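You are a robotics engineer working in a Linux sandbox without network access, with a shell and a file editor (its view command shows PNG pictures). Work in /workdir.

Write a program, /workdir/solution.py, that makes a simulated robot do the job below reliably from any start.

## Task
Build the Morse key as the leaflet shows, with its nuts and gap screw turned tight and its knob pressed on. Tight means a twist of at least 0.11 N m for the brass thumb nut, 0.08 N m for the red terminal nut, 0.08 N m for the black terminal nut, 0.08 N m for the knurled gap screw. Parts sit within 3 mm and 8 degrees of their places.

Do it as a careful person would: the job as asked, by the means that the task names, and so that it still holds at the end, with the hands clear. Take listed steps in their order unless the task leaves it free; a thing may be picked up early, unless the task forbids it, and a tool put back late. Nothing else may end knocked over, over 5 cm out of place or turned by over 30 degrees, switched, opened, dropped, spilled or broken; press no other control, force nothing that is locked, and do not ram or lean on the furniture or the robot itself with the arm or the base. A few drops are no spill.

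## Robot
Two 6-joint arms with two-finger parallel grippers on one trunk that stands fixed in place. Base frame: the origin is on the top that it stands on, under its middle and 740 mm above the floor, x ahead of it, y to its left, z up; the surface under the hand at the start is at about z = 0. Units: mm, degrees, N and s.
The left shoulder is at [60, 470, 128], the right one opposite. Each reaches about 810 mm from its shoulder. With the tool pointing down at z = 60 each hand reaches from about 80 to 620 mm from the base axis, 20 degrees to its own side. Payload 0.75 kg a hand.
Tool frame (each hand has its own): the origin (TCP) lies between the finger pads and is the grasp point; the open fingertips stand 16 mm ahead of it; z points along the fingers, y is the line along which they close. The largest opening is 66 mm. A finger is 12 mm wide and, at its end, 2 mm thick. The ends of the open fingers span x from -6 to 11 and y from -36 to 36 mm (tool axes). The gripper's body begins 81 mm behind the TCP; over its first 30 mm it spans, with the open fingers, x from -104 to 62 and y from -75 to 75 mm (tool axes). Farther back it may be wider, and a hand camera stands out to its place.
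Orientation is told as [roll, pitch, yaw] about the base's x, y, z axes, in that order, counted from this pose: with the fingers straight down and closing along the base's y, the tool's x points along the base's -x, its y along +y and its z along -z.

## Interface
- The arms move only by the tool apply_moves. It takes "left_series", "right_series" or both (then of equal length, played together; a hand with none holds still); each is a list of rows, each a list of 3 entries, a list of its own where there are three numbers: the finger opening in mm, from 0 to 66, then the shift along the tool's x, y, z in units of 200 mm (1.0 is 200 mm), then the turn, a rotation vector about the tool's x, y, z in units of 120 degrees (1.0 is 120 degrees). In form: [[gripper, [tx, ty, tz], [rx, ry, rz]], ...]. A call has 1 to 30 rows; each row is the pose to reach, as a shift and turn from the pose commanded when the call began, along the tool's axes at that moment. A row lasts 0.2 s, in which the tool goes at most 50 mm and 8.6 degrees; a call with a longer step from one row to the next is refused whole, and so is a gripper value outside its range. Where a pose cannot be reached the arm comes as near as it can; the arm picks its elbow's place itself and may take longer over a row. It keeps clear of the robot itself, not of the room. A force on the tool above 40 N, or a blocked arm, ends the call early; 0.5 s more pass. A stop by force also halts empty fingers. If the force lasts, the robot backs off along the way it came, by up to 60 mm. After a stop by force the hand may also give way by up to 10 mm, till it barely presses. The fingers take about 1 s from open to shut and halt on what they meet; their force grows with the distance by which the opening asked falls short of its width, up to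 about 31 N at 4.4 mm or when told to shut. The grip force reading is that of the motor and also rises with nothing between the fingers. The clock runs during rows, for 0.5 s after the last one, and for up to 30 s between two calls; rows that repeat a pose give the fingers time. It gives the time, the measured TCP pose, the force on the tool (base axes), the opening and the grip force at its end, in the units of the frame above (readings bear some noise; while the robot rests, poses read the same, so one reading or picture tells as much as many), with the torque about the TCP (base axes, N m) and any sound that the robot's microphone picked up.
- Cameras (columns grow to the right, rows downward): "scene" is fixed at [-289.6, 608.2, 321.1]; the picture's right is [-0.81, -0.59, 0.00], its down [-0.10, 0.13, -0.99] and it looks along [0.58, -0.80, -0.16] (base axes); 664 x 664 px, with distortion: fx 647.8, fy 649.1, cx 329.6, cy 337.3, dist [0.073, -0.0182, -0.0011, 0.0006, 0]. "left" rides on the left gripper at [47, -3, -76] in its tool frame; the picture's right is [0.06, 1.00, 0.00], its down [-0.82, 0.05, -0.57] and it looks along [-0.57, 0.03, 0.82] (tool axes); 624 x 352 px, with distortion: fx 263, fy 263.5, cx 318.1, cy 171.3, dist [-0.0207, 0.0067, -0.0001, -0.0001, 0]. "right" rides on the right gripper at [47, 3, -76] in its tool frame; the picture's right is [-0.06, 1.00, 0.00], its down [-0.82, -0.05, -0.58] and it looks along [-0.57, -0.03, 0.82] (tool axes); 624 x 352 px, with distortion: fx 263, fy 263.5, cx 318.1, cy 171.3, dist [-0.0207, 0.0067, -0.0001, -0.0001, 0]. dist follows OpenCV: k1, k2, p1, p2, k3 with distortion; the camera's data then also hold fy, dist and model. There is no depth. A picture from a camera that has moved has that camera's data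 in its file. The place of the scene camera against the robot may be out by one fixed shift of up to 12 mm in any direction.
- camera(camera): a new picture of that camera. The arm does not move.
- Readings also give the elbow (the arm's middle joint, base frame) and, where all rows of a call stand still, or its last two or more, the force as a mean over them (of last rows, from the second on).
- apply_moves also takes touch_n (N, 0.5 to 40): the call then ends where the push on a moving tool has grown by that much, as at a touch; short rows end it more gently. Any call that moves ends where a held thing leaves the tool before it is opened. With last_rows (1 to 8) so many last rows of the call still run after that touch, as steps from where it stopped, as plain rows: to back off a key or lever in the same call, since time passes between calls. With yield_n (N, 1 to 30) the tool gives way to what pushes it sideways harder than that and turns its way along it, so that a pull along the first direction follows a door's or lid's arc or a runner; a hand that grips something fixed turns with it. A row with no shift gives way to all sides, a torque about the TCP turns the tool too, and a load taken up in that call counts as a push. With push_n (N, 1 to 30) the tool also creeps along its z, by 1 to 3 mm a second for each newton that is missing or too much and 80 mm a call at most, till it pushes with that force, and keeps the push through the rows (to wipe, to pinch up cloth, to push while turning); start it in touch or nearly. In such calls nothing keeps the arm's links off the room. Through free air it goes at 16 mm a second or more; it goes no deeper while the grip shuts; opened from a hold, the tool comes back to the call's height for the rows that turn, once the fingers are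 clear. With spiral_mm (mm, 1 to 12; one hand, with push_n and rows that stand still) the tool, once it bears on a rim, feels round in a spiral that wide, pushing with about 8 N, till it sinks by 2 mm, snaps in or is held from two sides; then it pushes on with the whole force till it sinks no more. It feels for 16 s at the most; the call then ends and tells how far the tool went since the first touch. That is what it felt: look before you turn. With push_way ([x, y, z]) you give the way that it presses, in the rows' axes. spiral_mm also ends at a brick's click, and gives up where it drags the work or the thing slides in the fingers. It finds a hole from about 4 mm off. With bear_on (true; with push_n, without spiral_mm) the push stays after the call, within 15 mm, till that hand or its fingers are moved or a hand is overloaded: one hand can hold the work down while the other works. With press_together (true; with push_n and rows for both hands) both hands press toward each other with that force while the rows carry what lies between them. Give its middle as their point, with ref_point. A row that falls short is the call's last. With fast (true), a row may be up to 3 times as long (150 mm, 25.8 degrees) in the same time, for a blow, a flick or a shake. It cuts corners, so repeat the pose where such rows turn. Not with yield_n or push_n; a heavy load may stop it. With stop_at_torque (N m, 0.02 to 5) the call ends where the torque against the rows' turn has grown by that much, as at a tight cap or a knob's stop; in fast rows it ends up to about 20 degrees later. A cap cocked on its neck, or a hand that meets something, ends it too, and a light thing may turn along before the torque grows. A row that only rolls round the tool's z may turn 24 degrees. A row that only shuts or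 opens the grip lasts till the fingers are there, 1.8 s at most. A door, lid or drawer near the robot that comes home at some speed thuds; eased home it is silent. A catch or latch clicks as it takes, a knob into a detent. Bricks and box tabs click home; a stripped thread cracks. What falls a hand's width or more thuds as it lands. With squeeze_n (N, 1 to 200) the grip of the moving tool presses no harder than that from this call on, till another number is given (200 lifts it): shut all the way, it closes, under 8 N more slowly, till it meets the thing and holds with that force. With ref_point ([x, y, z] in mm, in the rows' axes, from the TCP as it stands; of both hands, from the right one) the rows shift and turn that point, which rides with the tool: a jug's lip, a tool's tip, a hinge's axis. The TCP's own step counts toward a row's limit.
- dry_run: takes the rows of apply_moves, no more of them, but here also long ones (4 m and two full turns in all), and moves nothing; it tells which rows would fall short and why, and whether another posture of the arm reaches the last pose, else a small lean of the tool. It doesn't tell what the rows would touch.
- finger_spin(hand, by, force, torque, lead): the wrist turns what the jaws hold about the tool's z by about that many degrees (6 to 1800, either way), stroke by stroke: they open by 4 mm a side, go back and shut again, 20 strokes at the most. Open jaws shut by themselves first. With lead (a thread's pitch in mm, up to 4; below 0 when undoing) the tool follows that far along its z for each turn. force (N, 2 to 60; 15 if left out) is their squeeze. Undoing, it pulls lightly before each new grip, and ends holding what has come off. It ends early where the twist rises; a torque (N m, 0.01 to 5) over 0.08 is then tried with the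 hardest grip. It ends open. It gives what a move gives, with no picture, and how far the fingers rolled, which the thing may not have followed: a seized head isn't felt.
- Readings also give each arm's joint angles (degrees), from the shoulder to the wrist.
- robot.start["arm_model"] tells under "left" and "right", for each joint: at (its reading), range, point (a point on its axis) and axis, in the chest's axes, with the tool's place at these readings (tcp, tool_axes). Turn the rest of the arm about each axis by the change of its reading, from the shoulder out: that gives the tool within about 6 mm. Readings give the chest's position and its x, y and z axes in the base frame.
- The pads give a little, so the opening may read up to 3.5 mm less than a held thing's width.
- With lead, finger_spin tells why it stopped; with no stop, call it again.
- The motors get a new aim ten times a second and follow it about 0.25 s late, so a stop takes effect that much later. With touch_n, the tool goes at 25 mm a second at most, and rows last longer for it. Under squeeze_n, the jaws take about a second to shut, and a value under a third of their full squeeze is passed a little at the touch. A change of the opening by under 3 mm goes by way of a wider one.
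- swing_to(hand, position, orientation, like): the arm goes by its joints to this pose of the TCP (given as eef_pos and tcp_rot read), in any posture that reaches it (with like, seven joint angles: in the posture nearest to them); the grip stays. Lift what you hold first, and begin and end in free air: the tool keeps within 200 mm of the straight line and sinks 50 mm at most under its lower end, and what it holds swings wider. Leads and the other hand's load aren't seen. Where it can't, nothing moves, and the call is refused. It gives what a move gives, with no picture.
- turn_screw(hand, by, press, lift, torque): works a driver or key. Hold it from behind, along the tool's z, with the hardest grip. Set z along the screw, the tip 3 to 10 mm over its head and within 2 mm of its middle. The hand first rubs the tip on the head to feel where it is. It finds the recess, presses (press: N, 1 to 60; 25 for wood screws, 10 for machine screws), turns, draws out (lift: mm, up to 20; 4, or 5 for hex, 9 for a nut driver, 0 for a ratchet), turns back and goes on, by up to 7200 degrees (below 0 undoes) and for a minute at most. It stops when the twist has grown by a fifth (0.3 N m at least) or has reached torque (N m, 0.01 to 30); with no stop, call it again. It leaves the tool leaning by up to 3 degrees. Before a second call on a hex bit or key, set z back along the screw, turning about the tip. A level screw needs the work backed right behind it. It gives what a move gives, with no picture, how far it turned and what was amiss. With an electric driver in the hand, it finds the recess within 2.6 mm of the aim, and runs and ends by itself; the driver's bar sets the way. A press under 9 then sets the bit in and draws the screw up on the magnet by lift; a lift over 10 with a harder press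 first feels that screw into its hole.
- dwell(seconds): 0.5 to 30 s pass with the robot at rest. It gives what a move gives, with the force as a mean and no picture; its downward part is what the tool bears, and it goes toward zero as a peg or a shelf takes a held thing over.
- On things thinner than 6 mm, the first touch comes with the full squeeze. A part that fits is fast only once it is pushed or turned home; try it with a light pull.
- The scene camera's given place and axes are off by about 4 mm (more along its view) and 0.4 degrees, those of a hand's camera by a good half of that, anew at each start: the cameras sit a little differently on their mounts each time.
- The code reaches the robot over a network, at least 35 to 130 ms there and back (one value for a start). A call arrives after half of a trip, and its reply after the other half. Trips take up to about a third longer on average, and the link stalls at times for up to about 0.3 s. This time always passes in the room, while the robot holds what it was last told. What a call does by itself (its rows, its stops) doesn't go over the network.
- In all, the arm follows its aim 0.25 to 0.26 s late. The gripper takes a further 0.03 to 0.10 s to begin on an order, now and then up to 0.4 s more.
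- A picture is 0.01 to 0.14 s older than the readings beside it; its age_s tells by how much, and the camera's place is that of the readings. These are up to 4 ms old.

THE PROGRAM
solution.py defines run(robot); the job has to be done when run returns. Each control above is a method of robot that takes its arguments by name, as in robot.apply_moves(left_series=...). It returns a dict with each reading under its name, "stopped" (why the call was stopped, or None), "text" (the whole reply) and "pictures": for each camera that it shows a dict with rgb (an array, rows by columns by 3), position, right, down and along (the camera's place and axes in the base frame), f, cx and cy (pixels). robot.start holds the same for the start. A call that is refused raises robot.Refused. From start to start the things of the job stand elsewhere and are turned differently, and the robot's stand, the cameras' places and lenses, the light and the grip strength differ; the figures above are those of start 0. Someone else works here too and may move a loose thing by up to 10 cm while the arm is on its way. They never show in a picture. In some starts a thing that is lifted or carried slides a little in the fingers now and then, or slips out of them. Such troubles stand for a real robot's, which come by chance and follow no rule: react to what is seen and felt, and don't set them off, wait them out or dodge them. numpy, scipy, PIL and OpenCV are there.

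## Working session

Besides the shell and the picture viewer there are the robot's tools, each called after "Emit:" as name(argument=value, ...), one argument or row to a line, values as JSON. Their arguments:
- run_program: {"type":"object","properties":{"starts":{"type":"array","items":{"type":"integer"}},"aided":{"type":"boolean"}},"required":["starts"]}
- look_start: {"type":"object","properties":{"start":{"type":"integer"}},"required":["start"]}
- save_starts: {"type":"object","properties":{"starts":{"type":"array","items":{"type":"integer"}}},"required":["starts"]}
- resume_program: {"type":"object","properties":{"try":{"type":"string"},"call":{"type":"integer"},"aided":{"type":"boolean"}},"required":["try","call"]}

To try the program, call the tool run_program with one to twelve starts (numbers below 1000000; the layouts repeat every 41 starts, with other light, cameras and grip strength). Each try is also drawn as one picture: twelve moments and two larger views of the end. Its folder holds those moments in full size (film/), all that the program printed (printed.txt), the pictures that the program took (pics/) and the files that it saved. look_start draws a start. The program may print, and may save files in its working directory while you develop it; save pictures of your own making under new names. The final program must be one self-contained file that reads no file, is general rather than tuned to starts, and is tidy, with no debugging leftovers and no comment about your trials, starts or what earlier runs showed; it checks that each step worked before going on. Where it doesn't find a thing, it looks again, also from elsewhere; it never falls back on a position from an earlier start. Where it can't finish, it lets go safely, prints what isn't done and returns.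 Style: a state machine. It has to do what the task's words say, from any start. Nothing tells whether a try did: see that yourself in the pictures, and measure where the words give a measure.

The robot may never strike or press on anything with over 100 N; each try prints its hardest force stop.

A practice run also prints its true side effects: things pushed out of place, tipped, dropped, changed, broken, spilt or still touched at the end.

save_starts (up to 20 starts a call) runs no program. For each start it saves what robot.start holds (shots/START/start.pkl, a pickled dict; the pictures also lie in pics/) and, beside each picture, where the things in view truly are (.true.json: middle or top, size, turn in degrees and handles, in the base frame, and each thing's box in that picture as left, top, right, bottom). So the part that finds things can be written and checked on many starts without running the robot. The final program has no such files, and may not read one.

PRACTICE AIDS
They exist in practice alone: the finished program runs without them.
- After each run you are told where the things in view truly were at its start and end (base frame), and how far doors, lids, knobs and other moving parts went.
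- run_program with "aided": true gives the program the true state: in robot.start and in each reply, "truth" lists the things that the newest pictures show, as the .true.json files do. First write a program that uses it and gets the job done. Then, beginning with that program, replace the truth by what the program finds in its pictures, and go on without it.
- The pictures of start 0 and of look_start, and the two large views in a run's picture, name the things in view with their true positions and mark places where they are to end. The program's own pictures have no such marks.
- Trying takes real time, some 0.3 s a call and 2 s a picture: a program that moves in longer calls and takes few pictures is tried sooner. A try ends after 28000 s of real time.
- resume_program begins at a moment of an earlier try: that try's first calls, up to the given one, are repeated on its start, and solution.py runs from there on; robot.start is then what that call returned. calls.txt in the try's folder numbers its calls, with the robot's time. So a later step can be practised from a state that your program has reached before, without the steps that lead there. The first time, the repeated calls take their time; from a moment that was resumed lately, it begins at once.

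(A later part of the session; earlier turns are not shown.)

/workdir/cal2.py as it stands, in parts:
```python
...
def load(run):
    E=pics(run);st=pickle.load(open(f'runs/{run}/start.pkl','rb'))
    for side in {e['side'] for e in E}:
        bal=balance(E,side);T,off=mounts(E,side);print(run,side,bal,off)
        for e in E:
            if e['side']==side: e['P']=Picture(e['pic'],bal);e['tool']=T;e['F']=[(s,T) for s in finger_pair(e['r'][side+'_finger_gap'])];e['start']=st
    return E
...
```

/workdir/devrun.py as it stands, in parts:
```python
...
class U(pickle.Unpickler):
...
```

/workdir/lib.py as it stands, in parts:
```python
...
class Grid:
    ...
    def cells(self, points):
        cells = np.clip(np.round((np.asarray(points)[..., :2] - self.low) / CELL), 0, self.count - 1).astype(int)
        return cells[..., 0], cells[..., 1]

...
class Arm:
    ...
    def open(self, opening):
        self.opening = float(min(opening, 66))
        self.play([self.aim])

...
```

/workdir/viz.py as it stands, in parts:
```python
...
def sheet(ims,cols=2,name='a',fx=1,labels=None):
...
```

View /workdir/pics/a.png

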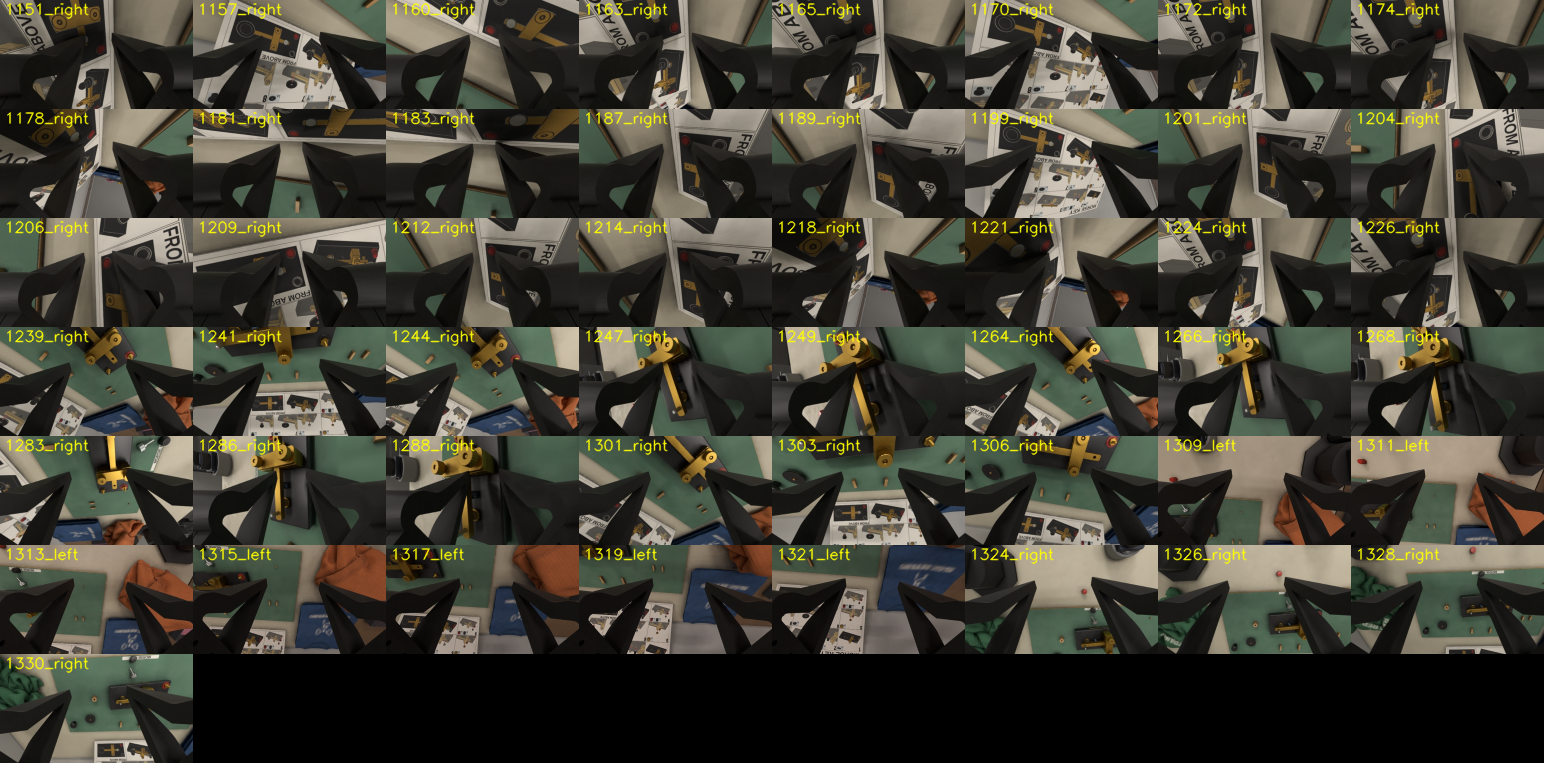

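```bash
cd /workdir; export OMP_NUM_THREADS=1; cat > t20.py <<'EOF'
import dv,glob,viz
from lib import *
ims=[];lab=[]
for d in sorted(glob.glob('runs/035_*')+glob.glob('runs/031_*'))[:10]:
    f=sorted(glob.glob(d+'/ck_*.pkl'),key=lambda f:int(f.split('_')[-1][:-4]))[0]
    u=dv.U(open(f,'rb'));u.robot=None;b,s=u.load();c=b.rig.chart
    im=np.dstack([c.ground*1.5+60*(c.ground>9),c.clutter*160,(c.inside>0)*90+100*(c.ground>=75)]).clip(0,255).astype(np.uint8)
    for k,v in b.sightings.items():
        for sc,at in v:
            if sc>.15: i,j=c.cells(at[:3,3]);cv2.circle(im,(int(j),int(i)),int(2+sc*5),(255,255,255),1)
    ims.append(im[::-1,::-1]);lab.append(d[5:])
viz.sheet(ims,3,labels=lab)
EOF
python3 t20.py
```

```text
(no output)
```

View /workdir/pics/a.png

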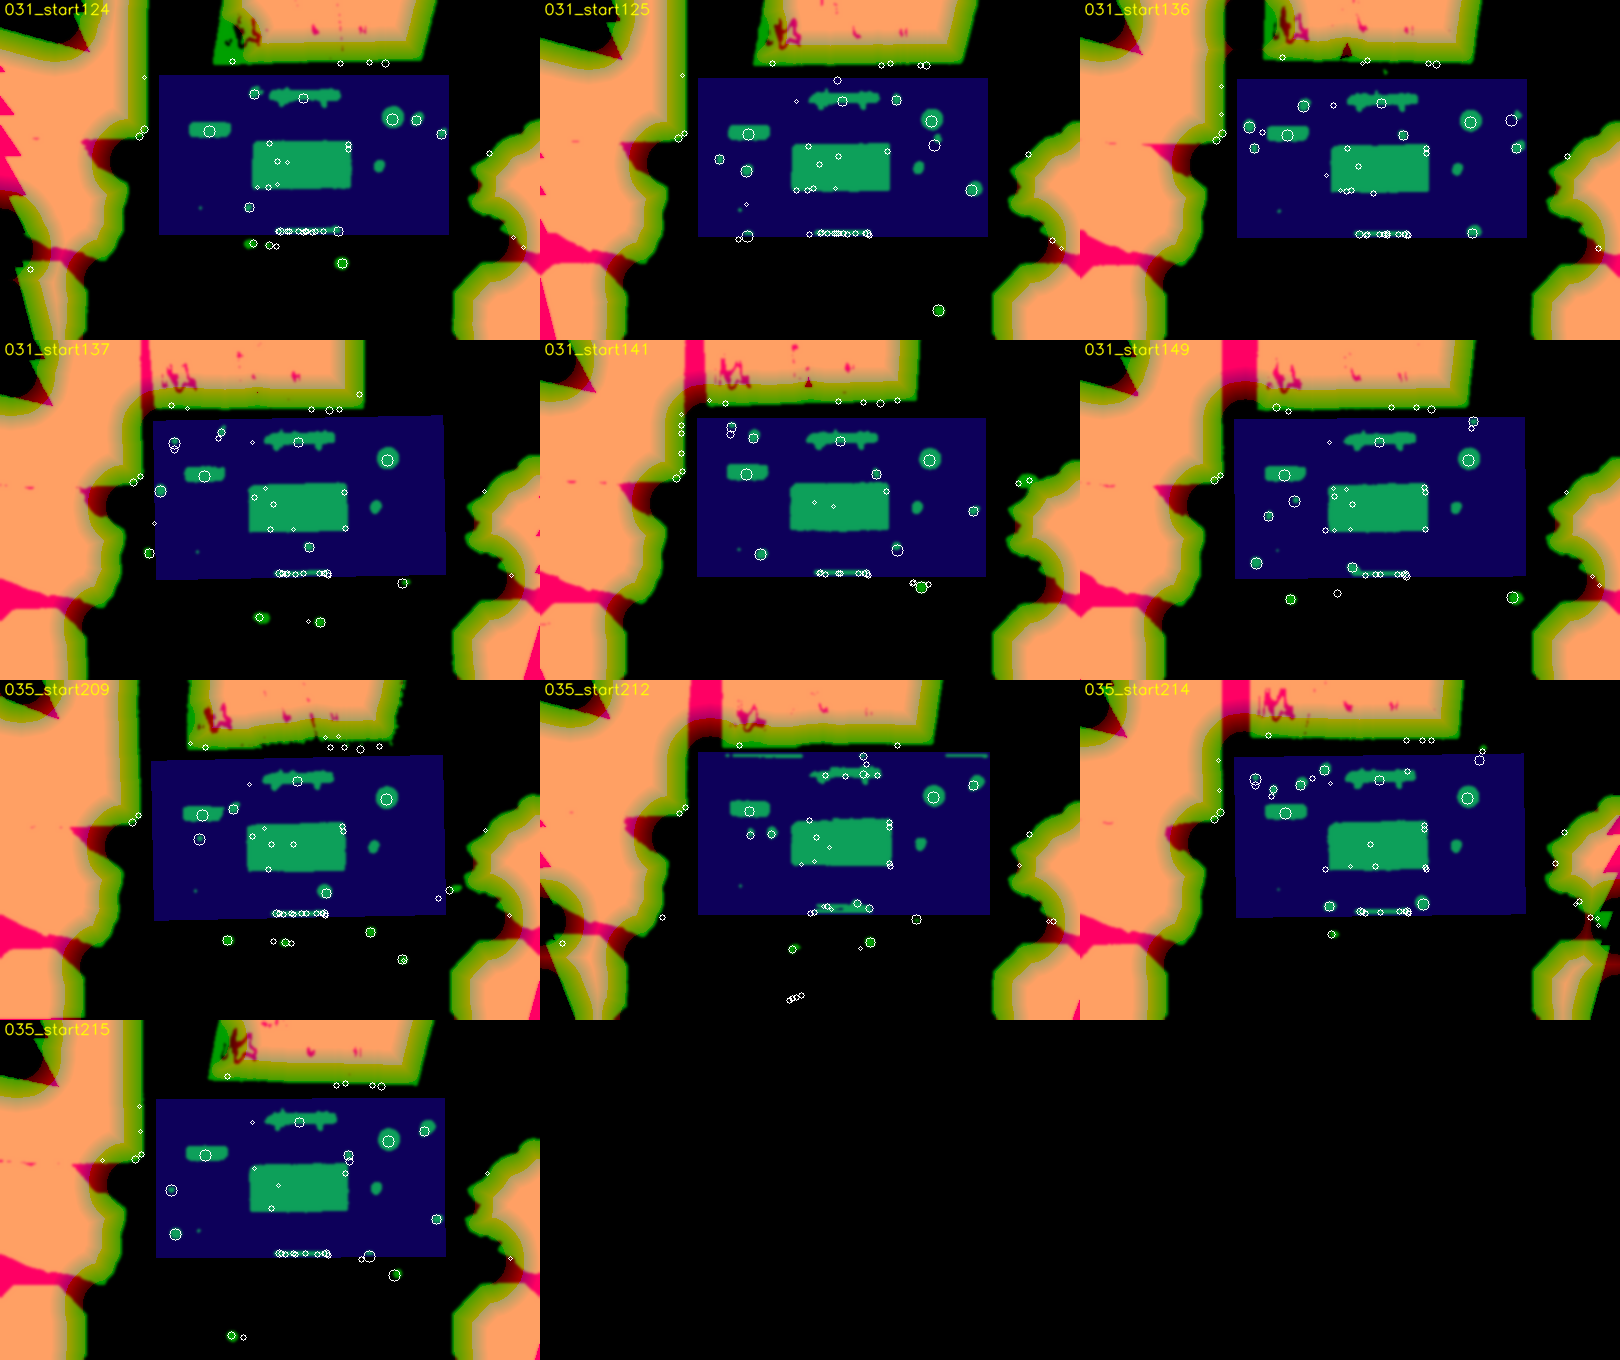

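```bash
cd /workdir; ls; wc -l src/*; cat src/45_arm.py | head -420
```

```text
__pycache__
a1.py
a2.py
a3.py
a4.py
base1.pkl
base2.pkl
build.py
cal1.py
cal2.py
cal3.py
cal_parts.py
cases.py
ck.py
collect1.py
cov.py
cs.py
dev.py
devrun.py
dv.py
e.py
ed.py
exp.py
id.pkl
jd.py
jl.py
keep
kin.pkl
kin.py
lg.sh
lib.py
mf.py
o.sh
off.py
ov.py
pal.pkl
pal.py
parts.pkl
pc.py
pics
plot.py
ps.py
rep.py
runs
sh.py
shots
slips.py
sm.sh
solution.py
src
start0
stirs.py
t.py
t1.py
t10.py
t11.py
t12.py
t13.py
t14.py
t15.py
t16.py
t17.py
t18.py
t19.py
t2.py
t20.py
t3.py
t4.py
t5.py
t6.py
t7.py
t8.py
t9.py
tr.py
tru.py
viz.py
    11 src/00_head.py
    96 src/10_geom.py
    74 src/20_shapes.py
    55 src/25_models.py
    71 src/27_kinds.py
    24 src/28_palette.py
   179 src/30_sight.py
   114 src/35_fit.py
   156 src/37_chart.py
   187 src/38_rest.py
   166 src/40_chain.py
   204 src/45_arm.py
   162 src/50_plan.py
   175 src/60_rig.py
   502 src/70_machine.py
  2176 total


# ------------------------------------------------------------------ arms

def read_tool(reply, side):
    axes = Rotation.from_euler("xyz", reply[side + "_tcp_rot"], degrees=True).as_matrix() @ DOWN
    return pose(reply[side + "_eef_pos"], axes)


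def read_camera(shot):
    axes = Rotation.from_matrix(np.array([shot["right"], shot["down"], shot["along"]]).T).as_matrix()
    return pose(shot["position"], axes)


class Halted(Exception):
    """A move ended before its last row."""


class Arm:
    """Moves one hand to true poses. Each joint trails its aim by an amount that depends on the way it last went."""

    STIFFNESS = 4.6                                 # N m for one degree between a joint and its aim
    SLACK = np.array([0, 1.4, 0.6, 0, 0, 0])        # degrees that an aim goes back before a sinking joint rises

    def __init__(self, robot, side, calibration, sounds):
        self.robot, self.side, self.calibration, self.sounds = robot, side, calibration, sounds
        self.chain = calibration.chains[side]
        self.angles = self.chain.solve(read_tool(robot.start, side))
        self.aim = self.angles.copy()
        self.lag = np.zeros(6)
        self.adrift = False
        self.opening = 66.0
        self.balance = np.ones(3)
        self.drags = []
        self.note(robot.start)

    @property
    def hand(self):
        return self.calibration.hand(self.side, self.angles)

    @property
    def lead(self):
        """How far the aim lies below the tool."""
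        return self.chain.tool(self.angles)[2, 3] - self.chain.tool(self.aim)[2, 3]

    @property
    def pressing(self):
        """How hard the hand bears down on something: the upward force beyond the friction of a free descent."""
        return self.reply[self.side + "_ft_force"][2] - (np.median(self.drags) if self.drags else 0)

    def note(self, reply):
        angles = self.chain.solve(read_tool(reply, self.side))
        self.calibration.fade(self.side, np.abs(angles - self.angles).sum())
        self.angles, self.reply, self.gap = angles, reply, reply[self.side + "_finger_gap"]
        self.sounds += [line for line in reply.get("text", "").splitlines() if "heard" in line]
        return reply

    def snap(self):
        return self.robot.camera(camera=self.side)["pictures"][self.side]

    def play(self, aims, rests=0, **options):
        """Send joint aims as rows; those of the wrist are kept off its stops."""
        low, high = (self.chain.limits + np.outer([-90, -90, -90, 1, 1, 1], [1, -1])).T
        aims = list(np.clip(list(aims) + [aims[-1]] * rests, low, high))
        for first in range(0, len(aims), 28):
            start = self.chain.tool(self.aim)
            tools = [self.chain.tool(aim) for aim in aims[first:first + 28]]
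            rows = [[self.opening, (step[:3, 3] / 200).tolist(), (turn_vector(step) / 120).tolist()]
                    for step in inv(start) @ np.array(tools)]
            reply = self.note(self.robot.apply_moves(**{self.side + "_series": rows}, **options))
            if reply["stopped"] or "out of reach" in reply["text"]:
                line = [between(a, b, share) for a, b in zip([start] + tools, tools) for share in np.linspace(0, 1, 21)]
                got = read_tool(reply, self.side)
                on_line = "row's line" in reply["text"]
                self.aim = self.chain.solve(min(line, key=lambda tool: norm(offset(tool, got))) if on_line else got)
                self.adrift = True
                raise Halted(reply["stopped"] or "out of reach")
            self.aim = aims[first:first + 28][-1].copy()

    def path(self, hands):
        """Joint aims along straight lines through true poses."""
        aims = [self.aim]
        for hand in hands:
            aims += self.chain.line(aims[-1], self.calibration.angles(self.side, hand), 45.0)
        return aims

    def move(self, *hands):
        self.play(self.path(hands)[1:], rests=1)

    def lower_to(self, *hands):
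        """Arrive with shoulder and elbow both sinking, so that they follow a further descent at once."""
        aims, goal = self.path(hands[:-1]), self.calibration.angles(self.side, hands[-1])
        aims += self.chain.line(aims[-1], goal + [0, -2.5, -2.5, 0, 5, 0], 45.0)
        self.play(aims[1:] + self.chain.line(aims[-1], goal, 12.0), rests=1)
        self.drags.append(self.reply[self.side + "_ft_force"][2])

    def over(self, hand, height):
        """The pose raised to that height, and drawn in or pushed out as far as the arm's joints ask for."""
        hand = shifted(hand, UP * max(0.0, height - hand[2, 3]))
        inward = unit((self.chain.shoulder - hand[:3, 3]) * [1, 1, 0])
        for _ in range(60):
            _, shoulder, elbow = self.calibration.angles(self.side, hand)[:3]
            if elbow > 30 and shoulder > Chain.RECLINE:
                break
            hand = shifted(hand, inward * (4 if shoulder > Chain.RECLINE else -4))
        return hand

    def rise(self, by):
        """Go straight up, as far as the arm's length allows."""
        hand = shifted(self.calibration.hand(self.side, self.aim), UP * by)
        if self.calibration.angles(self.side, hand)[2] < 20:
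            hand = self.over(hand, 0)
        aims = self.chain.line(self.aim, self.calibration.angles(self.side, hand), 12.0)
        self.play([aim - self.SLACK for aim in [self.aim] + aims], rests=1)
        if self.adrift:
            self.resync()

    def miss(self, hand, point):
        """The way from a point of the hand to where it would be if the hand had this pose."""
        return carry(hand, point) - carry(self.hand, point)

    def slopes(self, point):
        """How a point of the hand moves and the hand turns for one degree of each joint."""
        slopes = self.chain.slopes(self.angles)
        slopes[:3] += np.cross(np.radians(slopes[3:].T), self.hand[:3, :3] @ point).T
        return slopes

    def by_wrist(self, point, change):
        """The turn of the three light wrist joints that shifts a point sideways and yaws the hand as in this change."""
        return np.concatenate([np.zeros(3), np.linalg.solve(self.slopes(point)[np.ix_([0, 1, 5], [3, 4, 5])], change[[0, 1, 5]])])

    def step(self, change):
        self.play(self.chain.line(self.aim, self.aim + change, 5.0))

    def trim(self, hand, point, sink):
        """Sink by so much and bring a point of the hand over its goal. Shoulder and elbow stick if they turn back, so they don't."""
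        turning = offset(self.hand, hand)[3:]
        turning[:2] *= 1 - 1.2 / max(norm(turning[:2]), 1.2)
        wanted = np.concatenate([0.9 * self.miss(hand, point)[:2], [-sink], 0.9 * turning])
        weights, least = np.array([1, 1, 1, 0.3, 0.3, 1]), [-np.inf, 0, 0, -np.inf, -np.inf, -np.inf]
        self.step(lsq_linear(self.slopes(point) * weights[:, None], wanted * weights, (least, np.inf), "bvls").x)

    def settle(self, hand, point, within, tries):
        """Come down on a pose from above, till the point is within that distance of its goal, seen from above."""
        for _ in range(tries):
            miss = self.miss(hand, point)
            sink = max(0.0, -0.75 * miss[2] - 0.2) if self.pressing < 3.5 else 0.0
            if norm(miss[:2]) < within and sink < 0.6:
                break
            self.trim(hand, point, sink)
        self.lag = self.aim - self.angles

    def centring(self, hand, point, play=0.0):
        """The turn of the wrist that brings a point of the hand to within that play of its goal, seen from above."""
        aside = self.miss(hand, point) * [1, 1, 0]
        return 0.8 * self.by_wrist(point, np.concatenate([unit(aside) * max(0.0, norm(aside) - play), offset(self.hand, hand)[3:]]))

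    def bear_down(self, hand, point, force, stride, play=0.0):
        """Sink till the point is a little below its goal or presses with that force; within the play it follows what guides it."""
        farthest = self.lead + 16
        for _ in range(20):
            left = 2.0 - self.miss(hand, point)[2]
            if left < 0.5 or self.pressing > force or self.lead > farthest:
                return
            self.step(self.centring(hand, point, play) + np.linalg.solve(self.slopes(point), [0, 0, -min(stride, left + 1), 0, 0, 0]))

    def push(self, force):
        """Aim at where the hand has come to, and so far beyond that it bears straight down with this force."""
        levers = np.degrees(self.chain.slopes(self.angles)[2]) / 1000
        self.play(self.chain.line(self.aim, self.angles + self.lag - force * levers / self.STIFFNESS, 12.0))

    def stir(self, hand, point, radius):
        """Take a point of the hand once round a level circle about its goal."""
        middle = self.aim + self.centring(hand, point, 0.5)
        ways = [np.array([np.cos(angle), np.sin(angle), 0, 0, 0, 0]) for angle in np.radians(range(0, 361, 45))]
        self.play([middle + self.by_wrist(point, radius * way) for way in ways] + [middle])

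    def roll(self, to, stride=23.0, **options):
        """Turn the wrist to this angle; tells whether a stop on torque ended that."""
        posture, count = self.aim[:5], int(abs(to - self.aim[5]) / stride) + 1
        try:
            self.play([np.append(posture, angle) for angle in np.linspace(self.aim[5], to, count + 1)[1:]], **options)
        except Halted as halt:
            if "torque" not in str(halt):
                raise
            self.play([np.append(posture, self.aim[5])])
            return True
        return False

    def resync(self):
        """After a stop the commanded pose is known only roughly: set it anew, in free air."""
        tool = self.chain.tool(self.aim)
        turns = Rotation.from_matrix(tool[:3, :3] @ DOWN).as_euler("xyz", degrees=True)
        self.note(self.robot.swing_to(hand=self.side, position=tool[:3, 3].tolist(), orientation=turns.tolist(),
                                      like=self.reply[self.side + "_joint angles"]))
        self.adrift = False

    def open(self, opening):
        self.opening = float(min(opening, 66))
        self.play([self.aim])

    def shut(self, squeeze):
        self.opening = 0.0
        self.play([self.aim], rests=2, squeeze_n=squeeze)
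```

```bash
cd /workdir; sed -n 1,330p src/70_machine.py
```

```text
# ------------------------------------------------------------------ the state machine

class State(Enum):
    SURVEY = auto()      # sweep the table with both cameras
    CALIBRATE = auto()   # measure the base, and the arms against it
    CHART = auto()       # find the board, the obstacles and the parts in the survey
    SEEK = auto()        # look closely at the likeliest place of the next part
    GRASP = auto()       # take it
    DRAG = auto()        # draw it into the open if the fingers can't get at it
    SET_DOWN = auto()    # put it on a free spot: to stand it up, or for the other arm
    INSERT = auto()      # lower it into its place
    PRESS = auto()       # push the knob home
    CHECK = auto()       # see that it is there
    TIGHTEN = auto()     # screw it down
    NEXT = auto()        # go on to the leaflet's next part
    RECOVER = auto()     # get clear after a move that ended early
    FINISH = auto()      # let go, take the hands away and report
    DONE = auto()


class Builder:
    """Each state is a method of the same name that returns the next state."""

    MOST_STATES = 150
    MOST_SURVEYS = 8
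    SQUEEZE = 15
    SNUG, TIGHT = 0.08, 0.15

    def __init__(self, robot):
        self.refused = robot.Refused
        self.rig = Rig(robot)
        self.todo, self.unsure = list(STEPS), []
        self.shots, self.base_known = [], False
        self.sightings, self.planner = {}, None
        self.begin_step()

    def begin_step(self):
        self.states = self.surveys = self.setbacks = self.second_thoughts = self.misses = self.fumbles = self.drags = 0
        self.rejected = []
        self.rig.sounds.clear()
        self.part = self.held = None
        self.fresh = self.placed = self.fastened = False

    @property
    def step(self):
        return self.todo[0]

    def run(self, state=State.SURVEY):
        while state is not State.DONE:
            state = self.advance(state)

    def advance(self, state):
        self.states += 1
        if self.states > self.MOST_STATES or self.surveys > self.MOST_SURVEYS:
            state = State.FINISH
        try:
            return getattr(self, state.name.lower())()
        except (Halted, self.refused) as trouble:
            self.set_back(f"a move ended early ({trouble})")
            return State.RECOVER

    def set_back(self, reason, vary=True):
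        print(f"{self.step.kind.name}: {reason}")
        self.setbacks += 1
        if self.planner and vary:
            self.planner.vary()

    def resume(self):
        """The state that goes on from where the part now is."""
        if self.planner is None or not self.base_known:
            return State.SURVEY
        if self.placed:
            return State.CHECK
        if self.held is None:
            return State.SEEK
        direct = self.planner.worth_seating(self.rig.arm, self.step.kind, self.rig.seat(self.step), self.rig.key, inv(self.held.at))
        return State.INSERT if direct else State.SET_DOWN

    # finding

    def views(self):
        return [self.rig.view(*shot) for shot in self.shots]

    def survey(self):
        lane = LANES[self.surveys % len(LANES)] if self.base_known else LANES[0]
        self.shots = self.rig.sweep(*lane)
        self.surveys += 1
        self.fresh, self.rejected = True, []
        return State.CHART if self.base_known else State.CALIBRATE

    def calibrate(self):
        rig = self.rig
        for _, rough in Grid(*TABLE_AREA).find(self.views(), plate, count=2):
            rough = shifted(rough, UP * (BOARD_TOP - rough[2, 3]))
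            first = rig.arm if self.held else rig.nearest(rough[:3, 3])
            others = [] if self.held else [arm for arm in rig.arms if arm is not first]
            self.base_known = rig.calibrate(first, rough) and all(rig.calibrate(arm, None) for arm in others)
            if self.base_known:
                return State.CHART
            self.set_back("the base isn't where it seemed to be")
        return State.SURVEY

    def chart(self):
        rig, views = self.rig, self.views()
        rig.chart = rig.chart or Chart(views)
        rig.chart.raise_bodies(rig.known() + [(TRUNK, np.eye(4))])
        self.planner = self.planner or Planner(rig.arms, rig.chart)
        kinds = [step.kind for step in self.todo]
        found = {kind: [(score, at) for score, at in rig.chart.find(views, kind, rig.known()) if rig.chart.may_hold(at[:3, 3])]
                 for kind in dict.fromkeys(kinds)}
        self.sightings = share_out(found, {kind: kinds.count(kind) for kind in found})
        self.shots = []
        return self.resume()

    def seek(self):
        rig, kind = self.rig, self.step.kind
        sightings = self.sightings[kind]
        if not sightings or sightings[0][0] < 0.25 - 0.04 * self.surveys:
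            return State.SURVEY
        sighting = sightings.pop(0)[1]
        spot = sighting[:3, 3]
        vantage = self.planner.vantage(rig.nearest(spot), spot)
        if vantage is None or self.is_rejected(spot):
            return State.SEEK
        rig.use(rig.nearest(spot))
        rig.travel(vantage, 66)
        view = rig.look()
        around = [(score, at) for score, at in sightings_around(view, kind, spot, 150, rig.known()) if not self.is_rejected(at[:3, 3])]
        self.part = self.recognise(view, [at for _, at in around if norm((at[:3, 3] - spot)[:2]) < 40][:3] + [sighting])
        others = {other: found[0][1] for other, found in self.sightings.items() if found and other is not kind}
        if self.part is not None:
            self.expect_at(self.part.middle)
            self.second_thoughts = 0
            rig.chart.refresh(view, self.part)
            for other, at in others.items():
                if norm((at[:3, 3] - self.part.middle)[:2]) > 12:
                    rig.chart.stamp(other, at)
            return State.GRASP
        self.set_back("not at the place where it was seen", vary=False)
        self.rejected.append(spot[:2])
        moved = [(score, at) for score, at in around
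                 if score > 0.35 and rig.chart.may_hold(at[:3, 3]) and norm(at[:3, 3] - spot) > 15
                 and all(norm((at - there)[:2, 3]) > 20 for there in others.values())]
        sightings[:0] = moved[:1]
        return State.SEEK if moved or self.fresh else State.SURVEY

    @property
    def bar(self):
        """The belief that a part must earn. It falls as the search goes on, since the part may be half hidden."""
        return max(2.5 - 1.5 * self.surveys, -5)

    def expect_at(self, place):
        self.sightings[self.step.kind].insert(0, (1.0, level_pose(place)))

    def is_rejected(self, spot):
        return any(norm(spot[:2] - place) < 15 for place in self.rejected)

    def recognise(self, view, sightings):
        """The wanted part, if the view shows it at one of these sightings and no other missing part explains the sight better."""
        kind, known, chart = self.step.kind, self.rig.known(), self.rig.chart
        rivals = {step.kind for step in self.todo if step.kind.stuff == kind.stuff and step.kind.round and kind.round} - {kind}
        found = []
        for sighting in sightings:
            part, merit = identify(view, kind, sighting, chart, known)
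            if merit > self.bar + 0.15 * kind.size[0] * bool(kind.stand) and all(identify(view, rival, sighting, chart, known)[1] < merit for rival in rivals):
                found.append((merit, part))
                if merit > 4:
                    break
        return max(found, key=lambda guess: guess[0])[1] if found else None

    # taking and setting down

    def grasp(self):
        rig, kind = self.rig, self.step.kind
        arm, grip, opening = self.planner.picking(self.part, rig.seat(self.step), rig.key)
        if arm is None or self.is_cornered(grip, opening):
            return State.DRAG
        rig.use(arm)
        hand, views = self.part.at @ grip, []
        rig.travel(arm.over(shifted(hand, 45 * (UP - 0.5 * hand[:3, 2] * [1, 1, 0])), 0), opening)
        for margin in (6, 3):
            if views:
                arm.lower_to(shifted(self.part.at @ grip, 20 * UP))
            views.append(rig.look())
            seen = self.part.seen(views[-1], rig.known())
            self.part = reconsidered(views, seen, rig.chart, rig.known(), margin + 3 * self.second_thoughts)
            if self.part is not seen:
                self.second_thoughts += 1
                arm.rise(50)
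                return State.GRASP
            if seen.score < min(-4, self.bar - 4):
                return self.lose_part("it is gone", vary=False)
        return self.close_on(grip, opening)

    def is_cornered(self, grip, opening):
        """Whether the part is loose, and the key is in the fingers' way or they keep missing it."""
        rig, middle = self.rig, self.part.middle
        dip = rig.chart.depths(outline_of(self.part.at @ grip, opening))[0] * covers(plate, rig.key, middle, 45)
        return norm((middle - rig.seat(self.step)[:3, 3])[:2]) > 8 and (self.fumbles >= 2 or dip > 6 + 4 * self.drags)

    def close_on(self, grip, opening):
        rig, arm, kind = self.rig, self.rig.arm, self.step.kind
        for floor in (0, BOARD_TOP) if self.part.doubt[2, 2] > 0.5 and not kind.stand else ():
            if abs(self.part.bottom - floor) < 3.5:
                self.part = self.part.grounded(floor)
        hand = self.part.at @ grip
        if covers(plate, rig.key, self.part.middle, 0):
            hand = shifted(hand, UP * min(rig.chart.depths(outline_of(hand, kind.width))[0], 3))
        arm.settle(shifted(hand, 3 * UP), PAD, 1.0, 4)
        arm.settle(hand, PAD, 0.8, 4)
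        arm.shut(self.SQUEEZE)
        if not -3 < arm.gap - kind.width < 1.6:
            if arm.gap < 2:
                self.rejected.append(self.part.middle[:2])
            arm.open(opening)
            self.fumbles += 1
            return self.lose_part("the fingers didn't close on it")
        self.held, self.misses, self.fumbles = clamped(self.part, arm.hand), 0, 0
        self.held = self.seen_in_hand(rig.look(self.carried()))
        self.sightings[kind].pop(0)
        self.planner.whim *= 0.7
        arm.rise(60)
        return self.resume() if self.holding() else State.RECOVER

    def drag(self):
        rig = self.rig
        arm, hand, way = self.planner.dragging(self.part)
        self.fumbles, self.drags = 0, self.drags + 1
        if arm is None:
            self.set_back("no arm can get at it there")
            self.rejected.append(self.part.middle[:2])
            return State.SEEK
        rig.use(arm)
        rig.travel(shifted(hand, 40 * UP), 66)
        seen = self.part.seen(rig.look(), rig.known())
        if seen.score < min(0, self.bar):
            return self.lose_part("it is gone", vary=False)
        hand = shifted(hand, seen.middle - self.part.middle)
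        arm.shut(self.SQUEEZE)
        arm.lower_to(shifted(hand, 18 * UP))
        arm.settle(shifted(hand, 5 * UP), THUMB, 1.0, 5)
        for share in np.linspace(0, 1, 6):
            goal = shifted(hand, share * way + UP * (seen.middle[2] - seen.top))
            arm.step(arm.centring(goal, THUMB))
            arm.bear_down(goal, THUMB, 3.0, 2.0)
        self.let_go(0)
        self.expect_at(seen.middle + way)
        return State.SEEK

    def lose_part(self, reason, vary=True):
        self.set_back(reason, vary)
        self.fresh = False
        self.rig.arm.rise(60)
        return State.SEEK

    def holding(self):
        return self.held is not None and abs(self.rig.arm.gap - self.held.kind.width) < 4.0

    def carried(self):
        at = self.rig.arm.hand @ self.held.at
        return [(self.held.kind.shape_at(at), at)]

    def seen_in_hand(self, view):
        """The held part in the hand's frame as this view shows it; it may have slid in the fingers."""
        hand = self.rig.arm.hand
        firm, slid = (Part(self.held.kind, hand @ self.held.at, turned_spread(self.held.doubt + more, hand)).seen(view, self.rig.known())
                      for more in (0, spread_of([2.5, 0, 2.5, 0, 6, 0])))
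        part = slid if slid.score > max(firm.score, 0) + 4 else firm
        return Part(part.kind, inv(hand) @ part.at, self.held.doubt, part.score) if part.score > 0 else self.held

    def let_go(self, opening):
        self.rig.arm.push(-2)
        self.held = None
        self.rig.arm.open(opening)
        self.rig.arm.rise(50)

    def set_down(self):
        rig, arm, kind = self.rig, self.rig.arm, self.step.kind
        at = self.planner.setting_down(arm, kind, inv(self.held.at))
        hand = at @ inv(self.held.at)
        rig.travel(shifted(hand, 20 * UP))
        if not self.holding():
            return State.RECOVER
        arm.settle(shifted(hand, 8 * UP), self.held.at[:3, 3], 2.0, 3)
        arm.bear_down(hand, self.held.at[:3, 3], 2.5, 4.0, 2.0)
        self.let_go(kind.width + 17)
        self.expect_at(carry(at, [0, 0, kind.middle]))
        return State.SEEK

    # putting in

    def goal(self, spin, height):
        """The hand's pose that has the held part over its seat, with its underside at this height over the base's foot."""
        seat = self.rig.seat(self.step) @ level_pose((0, 0, height - self.step.seat[2]), spin)
        return seat @ inv(self.held.at)

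    def height(self):
        return carry(inv(self.rig.key) @ self.rig.arm.hand, self.held.at[:3, 3])[2]

    def take_aim(self):
        view = self.rig.look(self.carried())
        if self.step.on_lever:
            self.rig.follow_lever(view, self.carried())
        self.held = self.seen_in_hand(view)

    def insert(self):
        rig, arm, step = self.rig, self.rig.arm, self.step
        spin = self.planner.seating(arm, step.kind, rig.seat(step), rig.key, inv(self.held.at))[1]
        rig.travel(self.goal(spin, step.entry + 20))
        if not self.holding():
            return State.RECOVER
        self.take_aim()
        if rig.key_quality is not None and rig.key_quality < 0.2:
            self.set_back("the base isn't where it was")
            self.base_known = False
            return State.SURVEY
        for _ in range(2):
            miss = offset(arm.hand, self.goal(spin, step.entry + 20))
            if norm(miss[:2]) > 9 or miss[2] > 12 or norm(miss[3:5]) > 3:
                arm.lower_to(self.goal(spin, step.entry + 20))
                self.take_aim()
        arm.settle(self.goal(spin, step.entry + 8), self.held.at[:3, 3], 1.0, 4)
        self.take_aim()
        if not self.slide_on(spin):
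            self.set_back("it didn't go in")
            self.misses += 1
            arm.push(-2)
            arm.rise(60)
```

```bash
cd /workdir; sed -n 330,502p src/70_machine.py; cat src/27_kinds.py
```

```text
            arm.rise(60)
            return State.INSERT if self.misses < 2 + (not step.kind.steady) and self.held.score > 0 else State.SET_DOWN
        self.placed, self.misses = True, 0
        self.let_go(release_gap(step.kind))
        self.fastened = step.kind is knob and rig.snapped
        return State.CHECK

    def slide_on(self, spin):
        """Lower the held part on its pin or into its ring, stirring it where it sticks; tells whether it went in."""
        arm, step, point = self.rig.arm, self.step, self.held.at[:3, 3]
        depth, home = step.entry - step.slides_to, self.goal(spin, step.slides_to)
        arm.settle(self.goal(spin, step.entry + 3), point, 0.5, 7)
        arm.bear_down(self.goal(spin, step.entry), point, 3.0, 2.0)
        arm.bear_down(home, point, 3.0, 3.0, 1.0)
        for radius in (0.9, 1.5, 2.1, 2.7, 3.4):
            if self.height() > step.slides_to + min(3.0, 0.4 * depth):
                arm.stir(home, point, radius)
                arm.bear_down(home, point, 2.5 + radius / 2, 3.0, 1.0 + radius / 2)
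        self.rig.calibration.loosen_key(1.0)
        return self.height() < step.entry - min(4.0, 0.55 * depth) and norm(arm.miss(home, point)[:2]) < 4

    def press(self):
        rig, step = self.rig, self.step
        arm = self.hover(step.slides_to + KNOB_HEIGHT + 25, 66)
        top = self.astride(step.slides_to + KNOB_HEIGHT, THUMB)
        arm.shut(200)
        arm.settle(shifted(top, 10 * UP), THUMB, 1.0, 4)
        arm.settle(shifted(top, 4 * UP), THUMB, 0.7, 5)
        arm.bear_down(shifted(top, -8 * UP), THUMB, 3.0, 3.0)
        for force in range(6, 25, 2):
            if rig.snapped or norm(arm.miss(top, THUMB)[:2]) > 7:
                break
            arm.push(force)
        arm.push(0)
        arm.rise(45)
        arm.open(66)
        self.fastened = rig.snapped
        if not self.fastened:
            self.set_back("it wasn't heard to snap on")
            self.misses += 1
        return State.CHECK

    def seen_seated(self):
        """The part as a new look shows it near its seat, and its offset from where it should now be."""
        rig, step = self.rig, self.step
        view = rig.look()
        rig.follow_lever(view)
        expected = shifted(rig.seat(step), UP * (0 if self.fastened else step.slides_to - step.seat[2]))
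        doubt = spread_of([1.5, 1.5, 2, 3, 3, 0.1 if step.kind.round else 2])
        near, far = (Part(step.kind, expected, scale * doubt).seen(view, rig.known()) for scale in (1, 9))
        part = far if far.score > max(near.score, 2) + 6 and far.quality > 1.4 * near.quality + 0.05 else near
        if step.kind is stud:
            part = reconsidered([view], part, rig.chart, rig.known(), 3)
        return part, offset(expected, part.at)

    def check(self):
        rig, step = self.rig, self.step
        self.part, miss = self.seen_seated()
        for aside in (70, -70):
            if self.part.score < 2:
                self.hover(step.entry + 60, 66, aside)
                self.part, miss = self.seen_seated()
        absent = self.part.score < 2
        if self.fastened:
            if step.spin_tips and not absent and miss[2] > 3.2 and self.setbacks < 3:
                self.set_back("it isn't all the way down")
                self.fastened = False
                return State.TIGHTEN
        elif step.spin_tips and not absent and norm(miss[:2]) < 6 and self.part.tilt < 25:
            return State.TIGHTEN
        elif absent or norm(miss[:2]) > 4 or miss[2] > max(3.5, 0.6 * (step.entry - step.slides_to)) or self.part.tilt > 14:
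            self.set_back("it didn't stay in its place")
            self.placed = self.fresh = False
            self.expect_at(self.part.middle)
            return State.SEEK if absent else State.GRASP
        elif step.kind is knob and self.misses < 4:
            return State.PRESS
        elif step.kind is knob:
            self.unsure.append(knob.name)
        rig.built[step] = inv(rig.key) @ (self.part.at if step.kind is lever else rig.seat(step))
        return State.NEXT

    # screwing down

    def astride(self, height, point=TIP, yaw=None):
        """The upright hand with a point of it on the seat's axis, at this height over the base's foot."""
        axes = hand_axes(heading(-self.rig.arm.hand[:3, 0]) if yaw is None else yaw)
        return pose(self.rig.seat(self.step)[:3, 3] + UP * (height - self.step.seat[2]) - axes @ point, axes)

    def hover(self, height, opening, aside=0):
        """Bring the nearer hand over the seat, facing the base, and measure where it is."""
        rig = self.rig
        place = rig.seat(self.step)[:3, 3]
        arm = rig.use(rig.nearest(place))
        rig.travel(arm.over(self.astride(height, yaw=heading(rig.key[:3, 3] - place) + aside), 0), opening)
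        view = rig.look()
        if self.step.on_lever:
            rig.follow_lever(view)
        return arm

    def tighten(self):
        step, opening = self.step, release_gap(self.step.kind)
        arm = self.hover(step.spin_tips + 40, opening)
        snug = False
        for _ in range(14):
            arm.roll(-30 if snug else -150)
            too_high = -arm.miss(self.astride(step.spin_tips), TIP)[2]
            if too_high < -3:
                arm.rise(25)
            if not -3 <= too_high < 12:
                arm.lower_to(self.astride(step.spin_tips + 14))
                arm.settle(self.astride(step.spin_tips + 3), TIP, 1.0, 4)
            arm.settle(self.astride(step.spin_tips), TIP, 0.7, 5)
            arm.shut(200)
            if abs(arm.gap - step.kind.width) > 4:
                self.set_back("it isn't between the fingers")
                self.misses += 1
                break
            self.fastened = snug and arm.roll(30, 3.0, stop_at_torque=self.TIGHT)
            if self.fastened:
                break
            snug = arm.roll(150, stop_at_torque=self.SNUG)
            arm.open(opening)
        self.rig.calibration.loosen_key(1.5)
        arm.open(opening)
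        arm.rise(50)
        if self.misses > 2:
            self.placed, self.fresh, self.misses = False, False, 0
            self.expect_at(self.part.middle)
        return self.resume()

    # going on and giving up

    def next(self):
        print(f"{self.todo.pop(0).kind.name}: done")
        self.rig.chart.raise_bodies(self.rig.known() + [(TRUNK, np.eye(4))])
        self.planner.whim = 0.0
        self.begin_step()
        return State.SEEK if self.todo else State.FINISH

    def recover(self):
        arm = self.rig.arm
        if self.held is not None:
            arm.shut(self.SQUEEZE)
            if not self.holding():
                self.set_back("it has left the fingers")
                self.held, self.fresh = None, False
                self.expect_at(np.append(arm.hand[:2, 3], BOARD_TOP))
        if self.held is None and arm.opening == 0:
            arm.open(release_gap(self.step.kind))
        arm.rise(60)
        for other in self.rig.arms:
            if other.adrift:
                other.resync()
        return self.resume()

    def finish(self):
        try:
            if self.holding():
                self.set_down()
            elif self.rig.arm.opening == 0:
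                self.rig.arm.open(45)
            for arm in sorted(self.rig.arms, key=lambda arm: arm is not self.rig.arm):
                self.rig.park(arm)
        except (Halted, self.refused) as trouble:
            print(f"The hands couldn't be taken away: {trouble}")
        undone = self.unsure + [step.kind.name for step in self.todo]
        print("Not done: " + ", ".join(undone) if undone else "The Morse key is built.")
        return State.DONE


def run(robot):
    Builder(robot).run()


@dataclass(frozen=True, eq=False)
class Kind:
    """What is known of a sort of part. Its frame has z up from its underside, and x along it if it is long."""

    name: str
    shape: Shape
    stuff: int
    size: tuple             # length and width of the patch that it shows from above
    level: float            # height of that patch over its underside
    middle: float = 0.0     # height of the middle of its widest piece
    tips: float = 0.0       # height of the fingertips when it is held upright
    width: float = 0.0      # the opening that holds it
    tilts: tuple = (0,)     # the tilts at which it can rest
    steady: float = 0.0     # a tilt from which it falls back upright
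    stand: float = 0.0      # height of the supports on which it is laid out
    period: int = 15        # the turn after which it looks the same

    @property
    def round(self):
        return self.size[0] == self.size[1]

    @cached_property
    def lying(self):
        """Its shape when it lies: steel then shows by its edges alone, and polished brass in its own colour."""
        steel = self.stuff == STEEL
        return Shape(*(Solid(solid.points, MIRROR if steel else self.stuff if solid.stuff == MIRROR else solid.stuff, steel)
                       for solid in self.shape.solids if solid.stuff == HOLE or np.ptp(solid.points[:, 2]) > 1))

    def shape_at(self, at):
        return self.lying if abs(at[2, 2]) < 0.6 else self.shape


spring = Kind("coil spring", SPRING, BLUE, (12, 12), 9, 6.8, 4.5, 12.1, (0, 90), 16)
stud = Kind("contact stud", STUD, STEEL, (13, 13), 11, 6.0, 5.8, 12.2, (0, 90, 180), 20)
lever = Kind("lever", LEVER, BRASS, (146, 13), 7, 5.0, 0.5, 11.6, stand=10, period=360)
bridge = Kind("bridge", BRIDGE, BRASS, (76, 24), 4, 3.3, 0.5, 23.3, stand=9, period=180)
thumb_nut = Kind("brass thumb nut", THUMB_NUT, BRASS, (19, 19), 12, 8.5, 4.5, 17.8, (0, 90, 180), 18)
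gap_screw = Kind("gap screw", GAP_SCREW, STEEL, (17, 17), 30, 26.3, 22.5, 16.5, (0, 73, 90, 180))
disc = Kind("finger disc", DISC, BLACK, (44, 44), 2, 1.9, -1.5, 43.2, stand=10)
knob = Kind("knob", KNOB, BLACK, (28, 28), 19, 20.0, 14.0, 27.5, (0, 74, 175), 10)
black_nut = Kind("black terminal nut", BLACK_NUT, BLACK, (18, 18), 11, 7.5, 4.5, 16.8, (0, 90, 180), 20)
red_nut = Kind("red terminal nut", RED_NUT, RED, (18, 18), 11, 7.5, 4.5, 16.8, (0, 90, 180), 20)
plate = Kind("base", BASE, BLACK, (200, 92), 22, period=360)


@dataclass(frozen=True, eq=False)
class Step:
    """One part of the leaflet. Places and heights are in the frame of the key's base."""

    kind: Kind
    seat: tuple             # where its underside ends
    entry: float            # the height at which it meets its pin, ring or slot
    slides_to: float        # the height to which it slides before it is turned or pressed
    yaw: float = 0.0
    spin_tips: float = 0.0  # for a threaded part, the height of the fingertips while they turn it
    on_lever: bool = False


STEPS = (Step(spring, (24, 0, 22), 30.7, 22),
         Step(stud, (56, 0, 22.5), 26.9, 22.5),
         Step(lever, (10, 0, 36), 42, 36),
         Step(bridge, (-16, 0, 47.4), 67, 47.4, yaw=90),
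         Step(thumb_nut, (-16, -28, 54), 67, 59, spin_tips=59.5),
         Step(thumb_nut, (-16, 28, 54), 67, 59, spin_tips=59.5),
         Step(gap_screw, (-52, 0, 28.5), 45.7, 34.4, spin_tips=53, on_lever=True),
         Step(disc, (71, 0, 45.7), 62, 45.7, on_lever=True),
         Step(knob, (71, 0, 49.5), 62, 51, on_lever=True),
         Step(black_nut, (-84, 32, 27.5), 39.8, 32.3, spin_tips=32),
         Step(red_nut, (-84, -32, 27.5), 39.8, 32.3, spin_tips=32))
```

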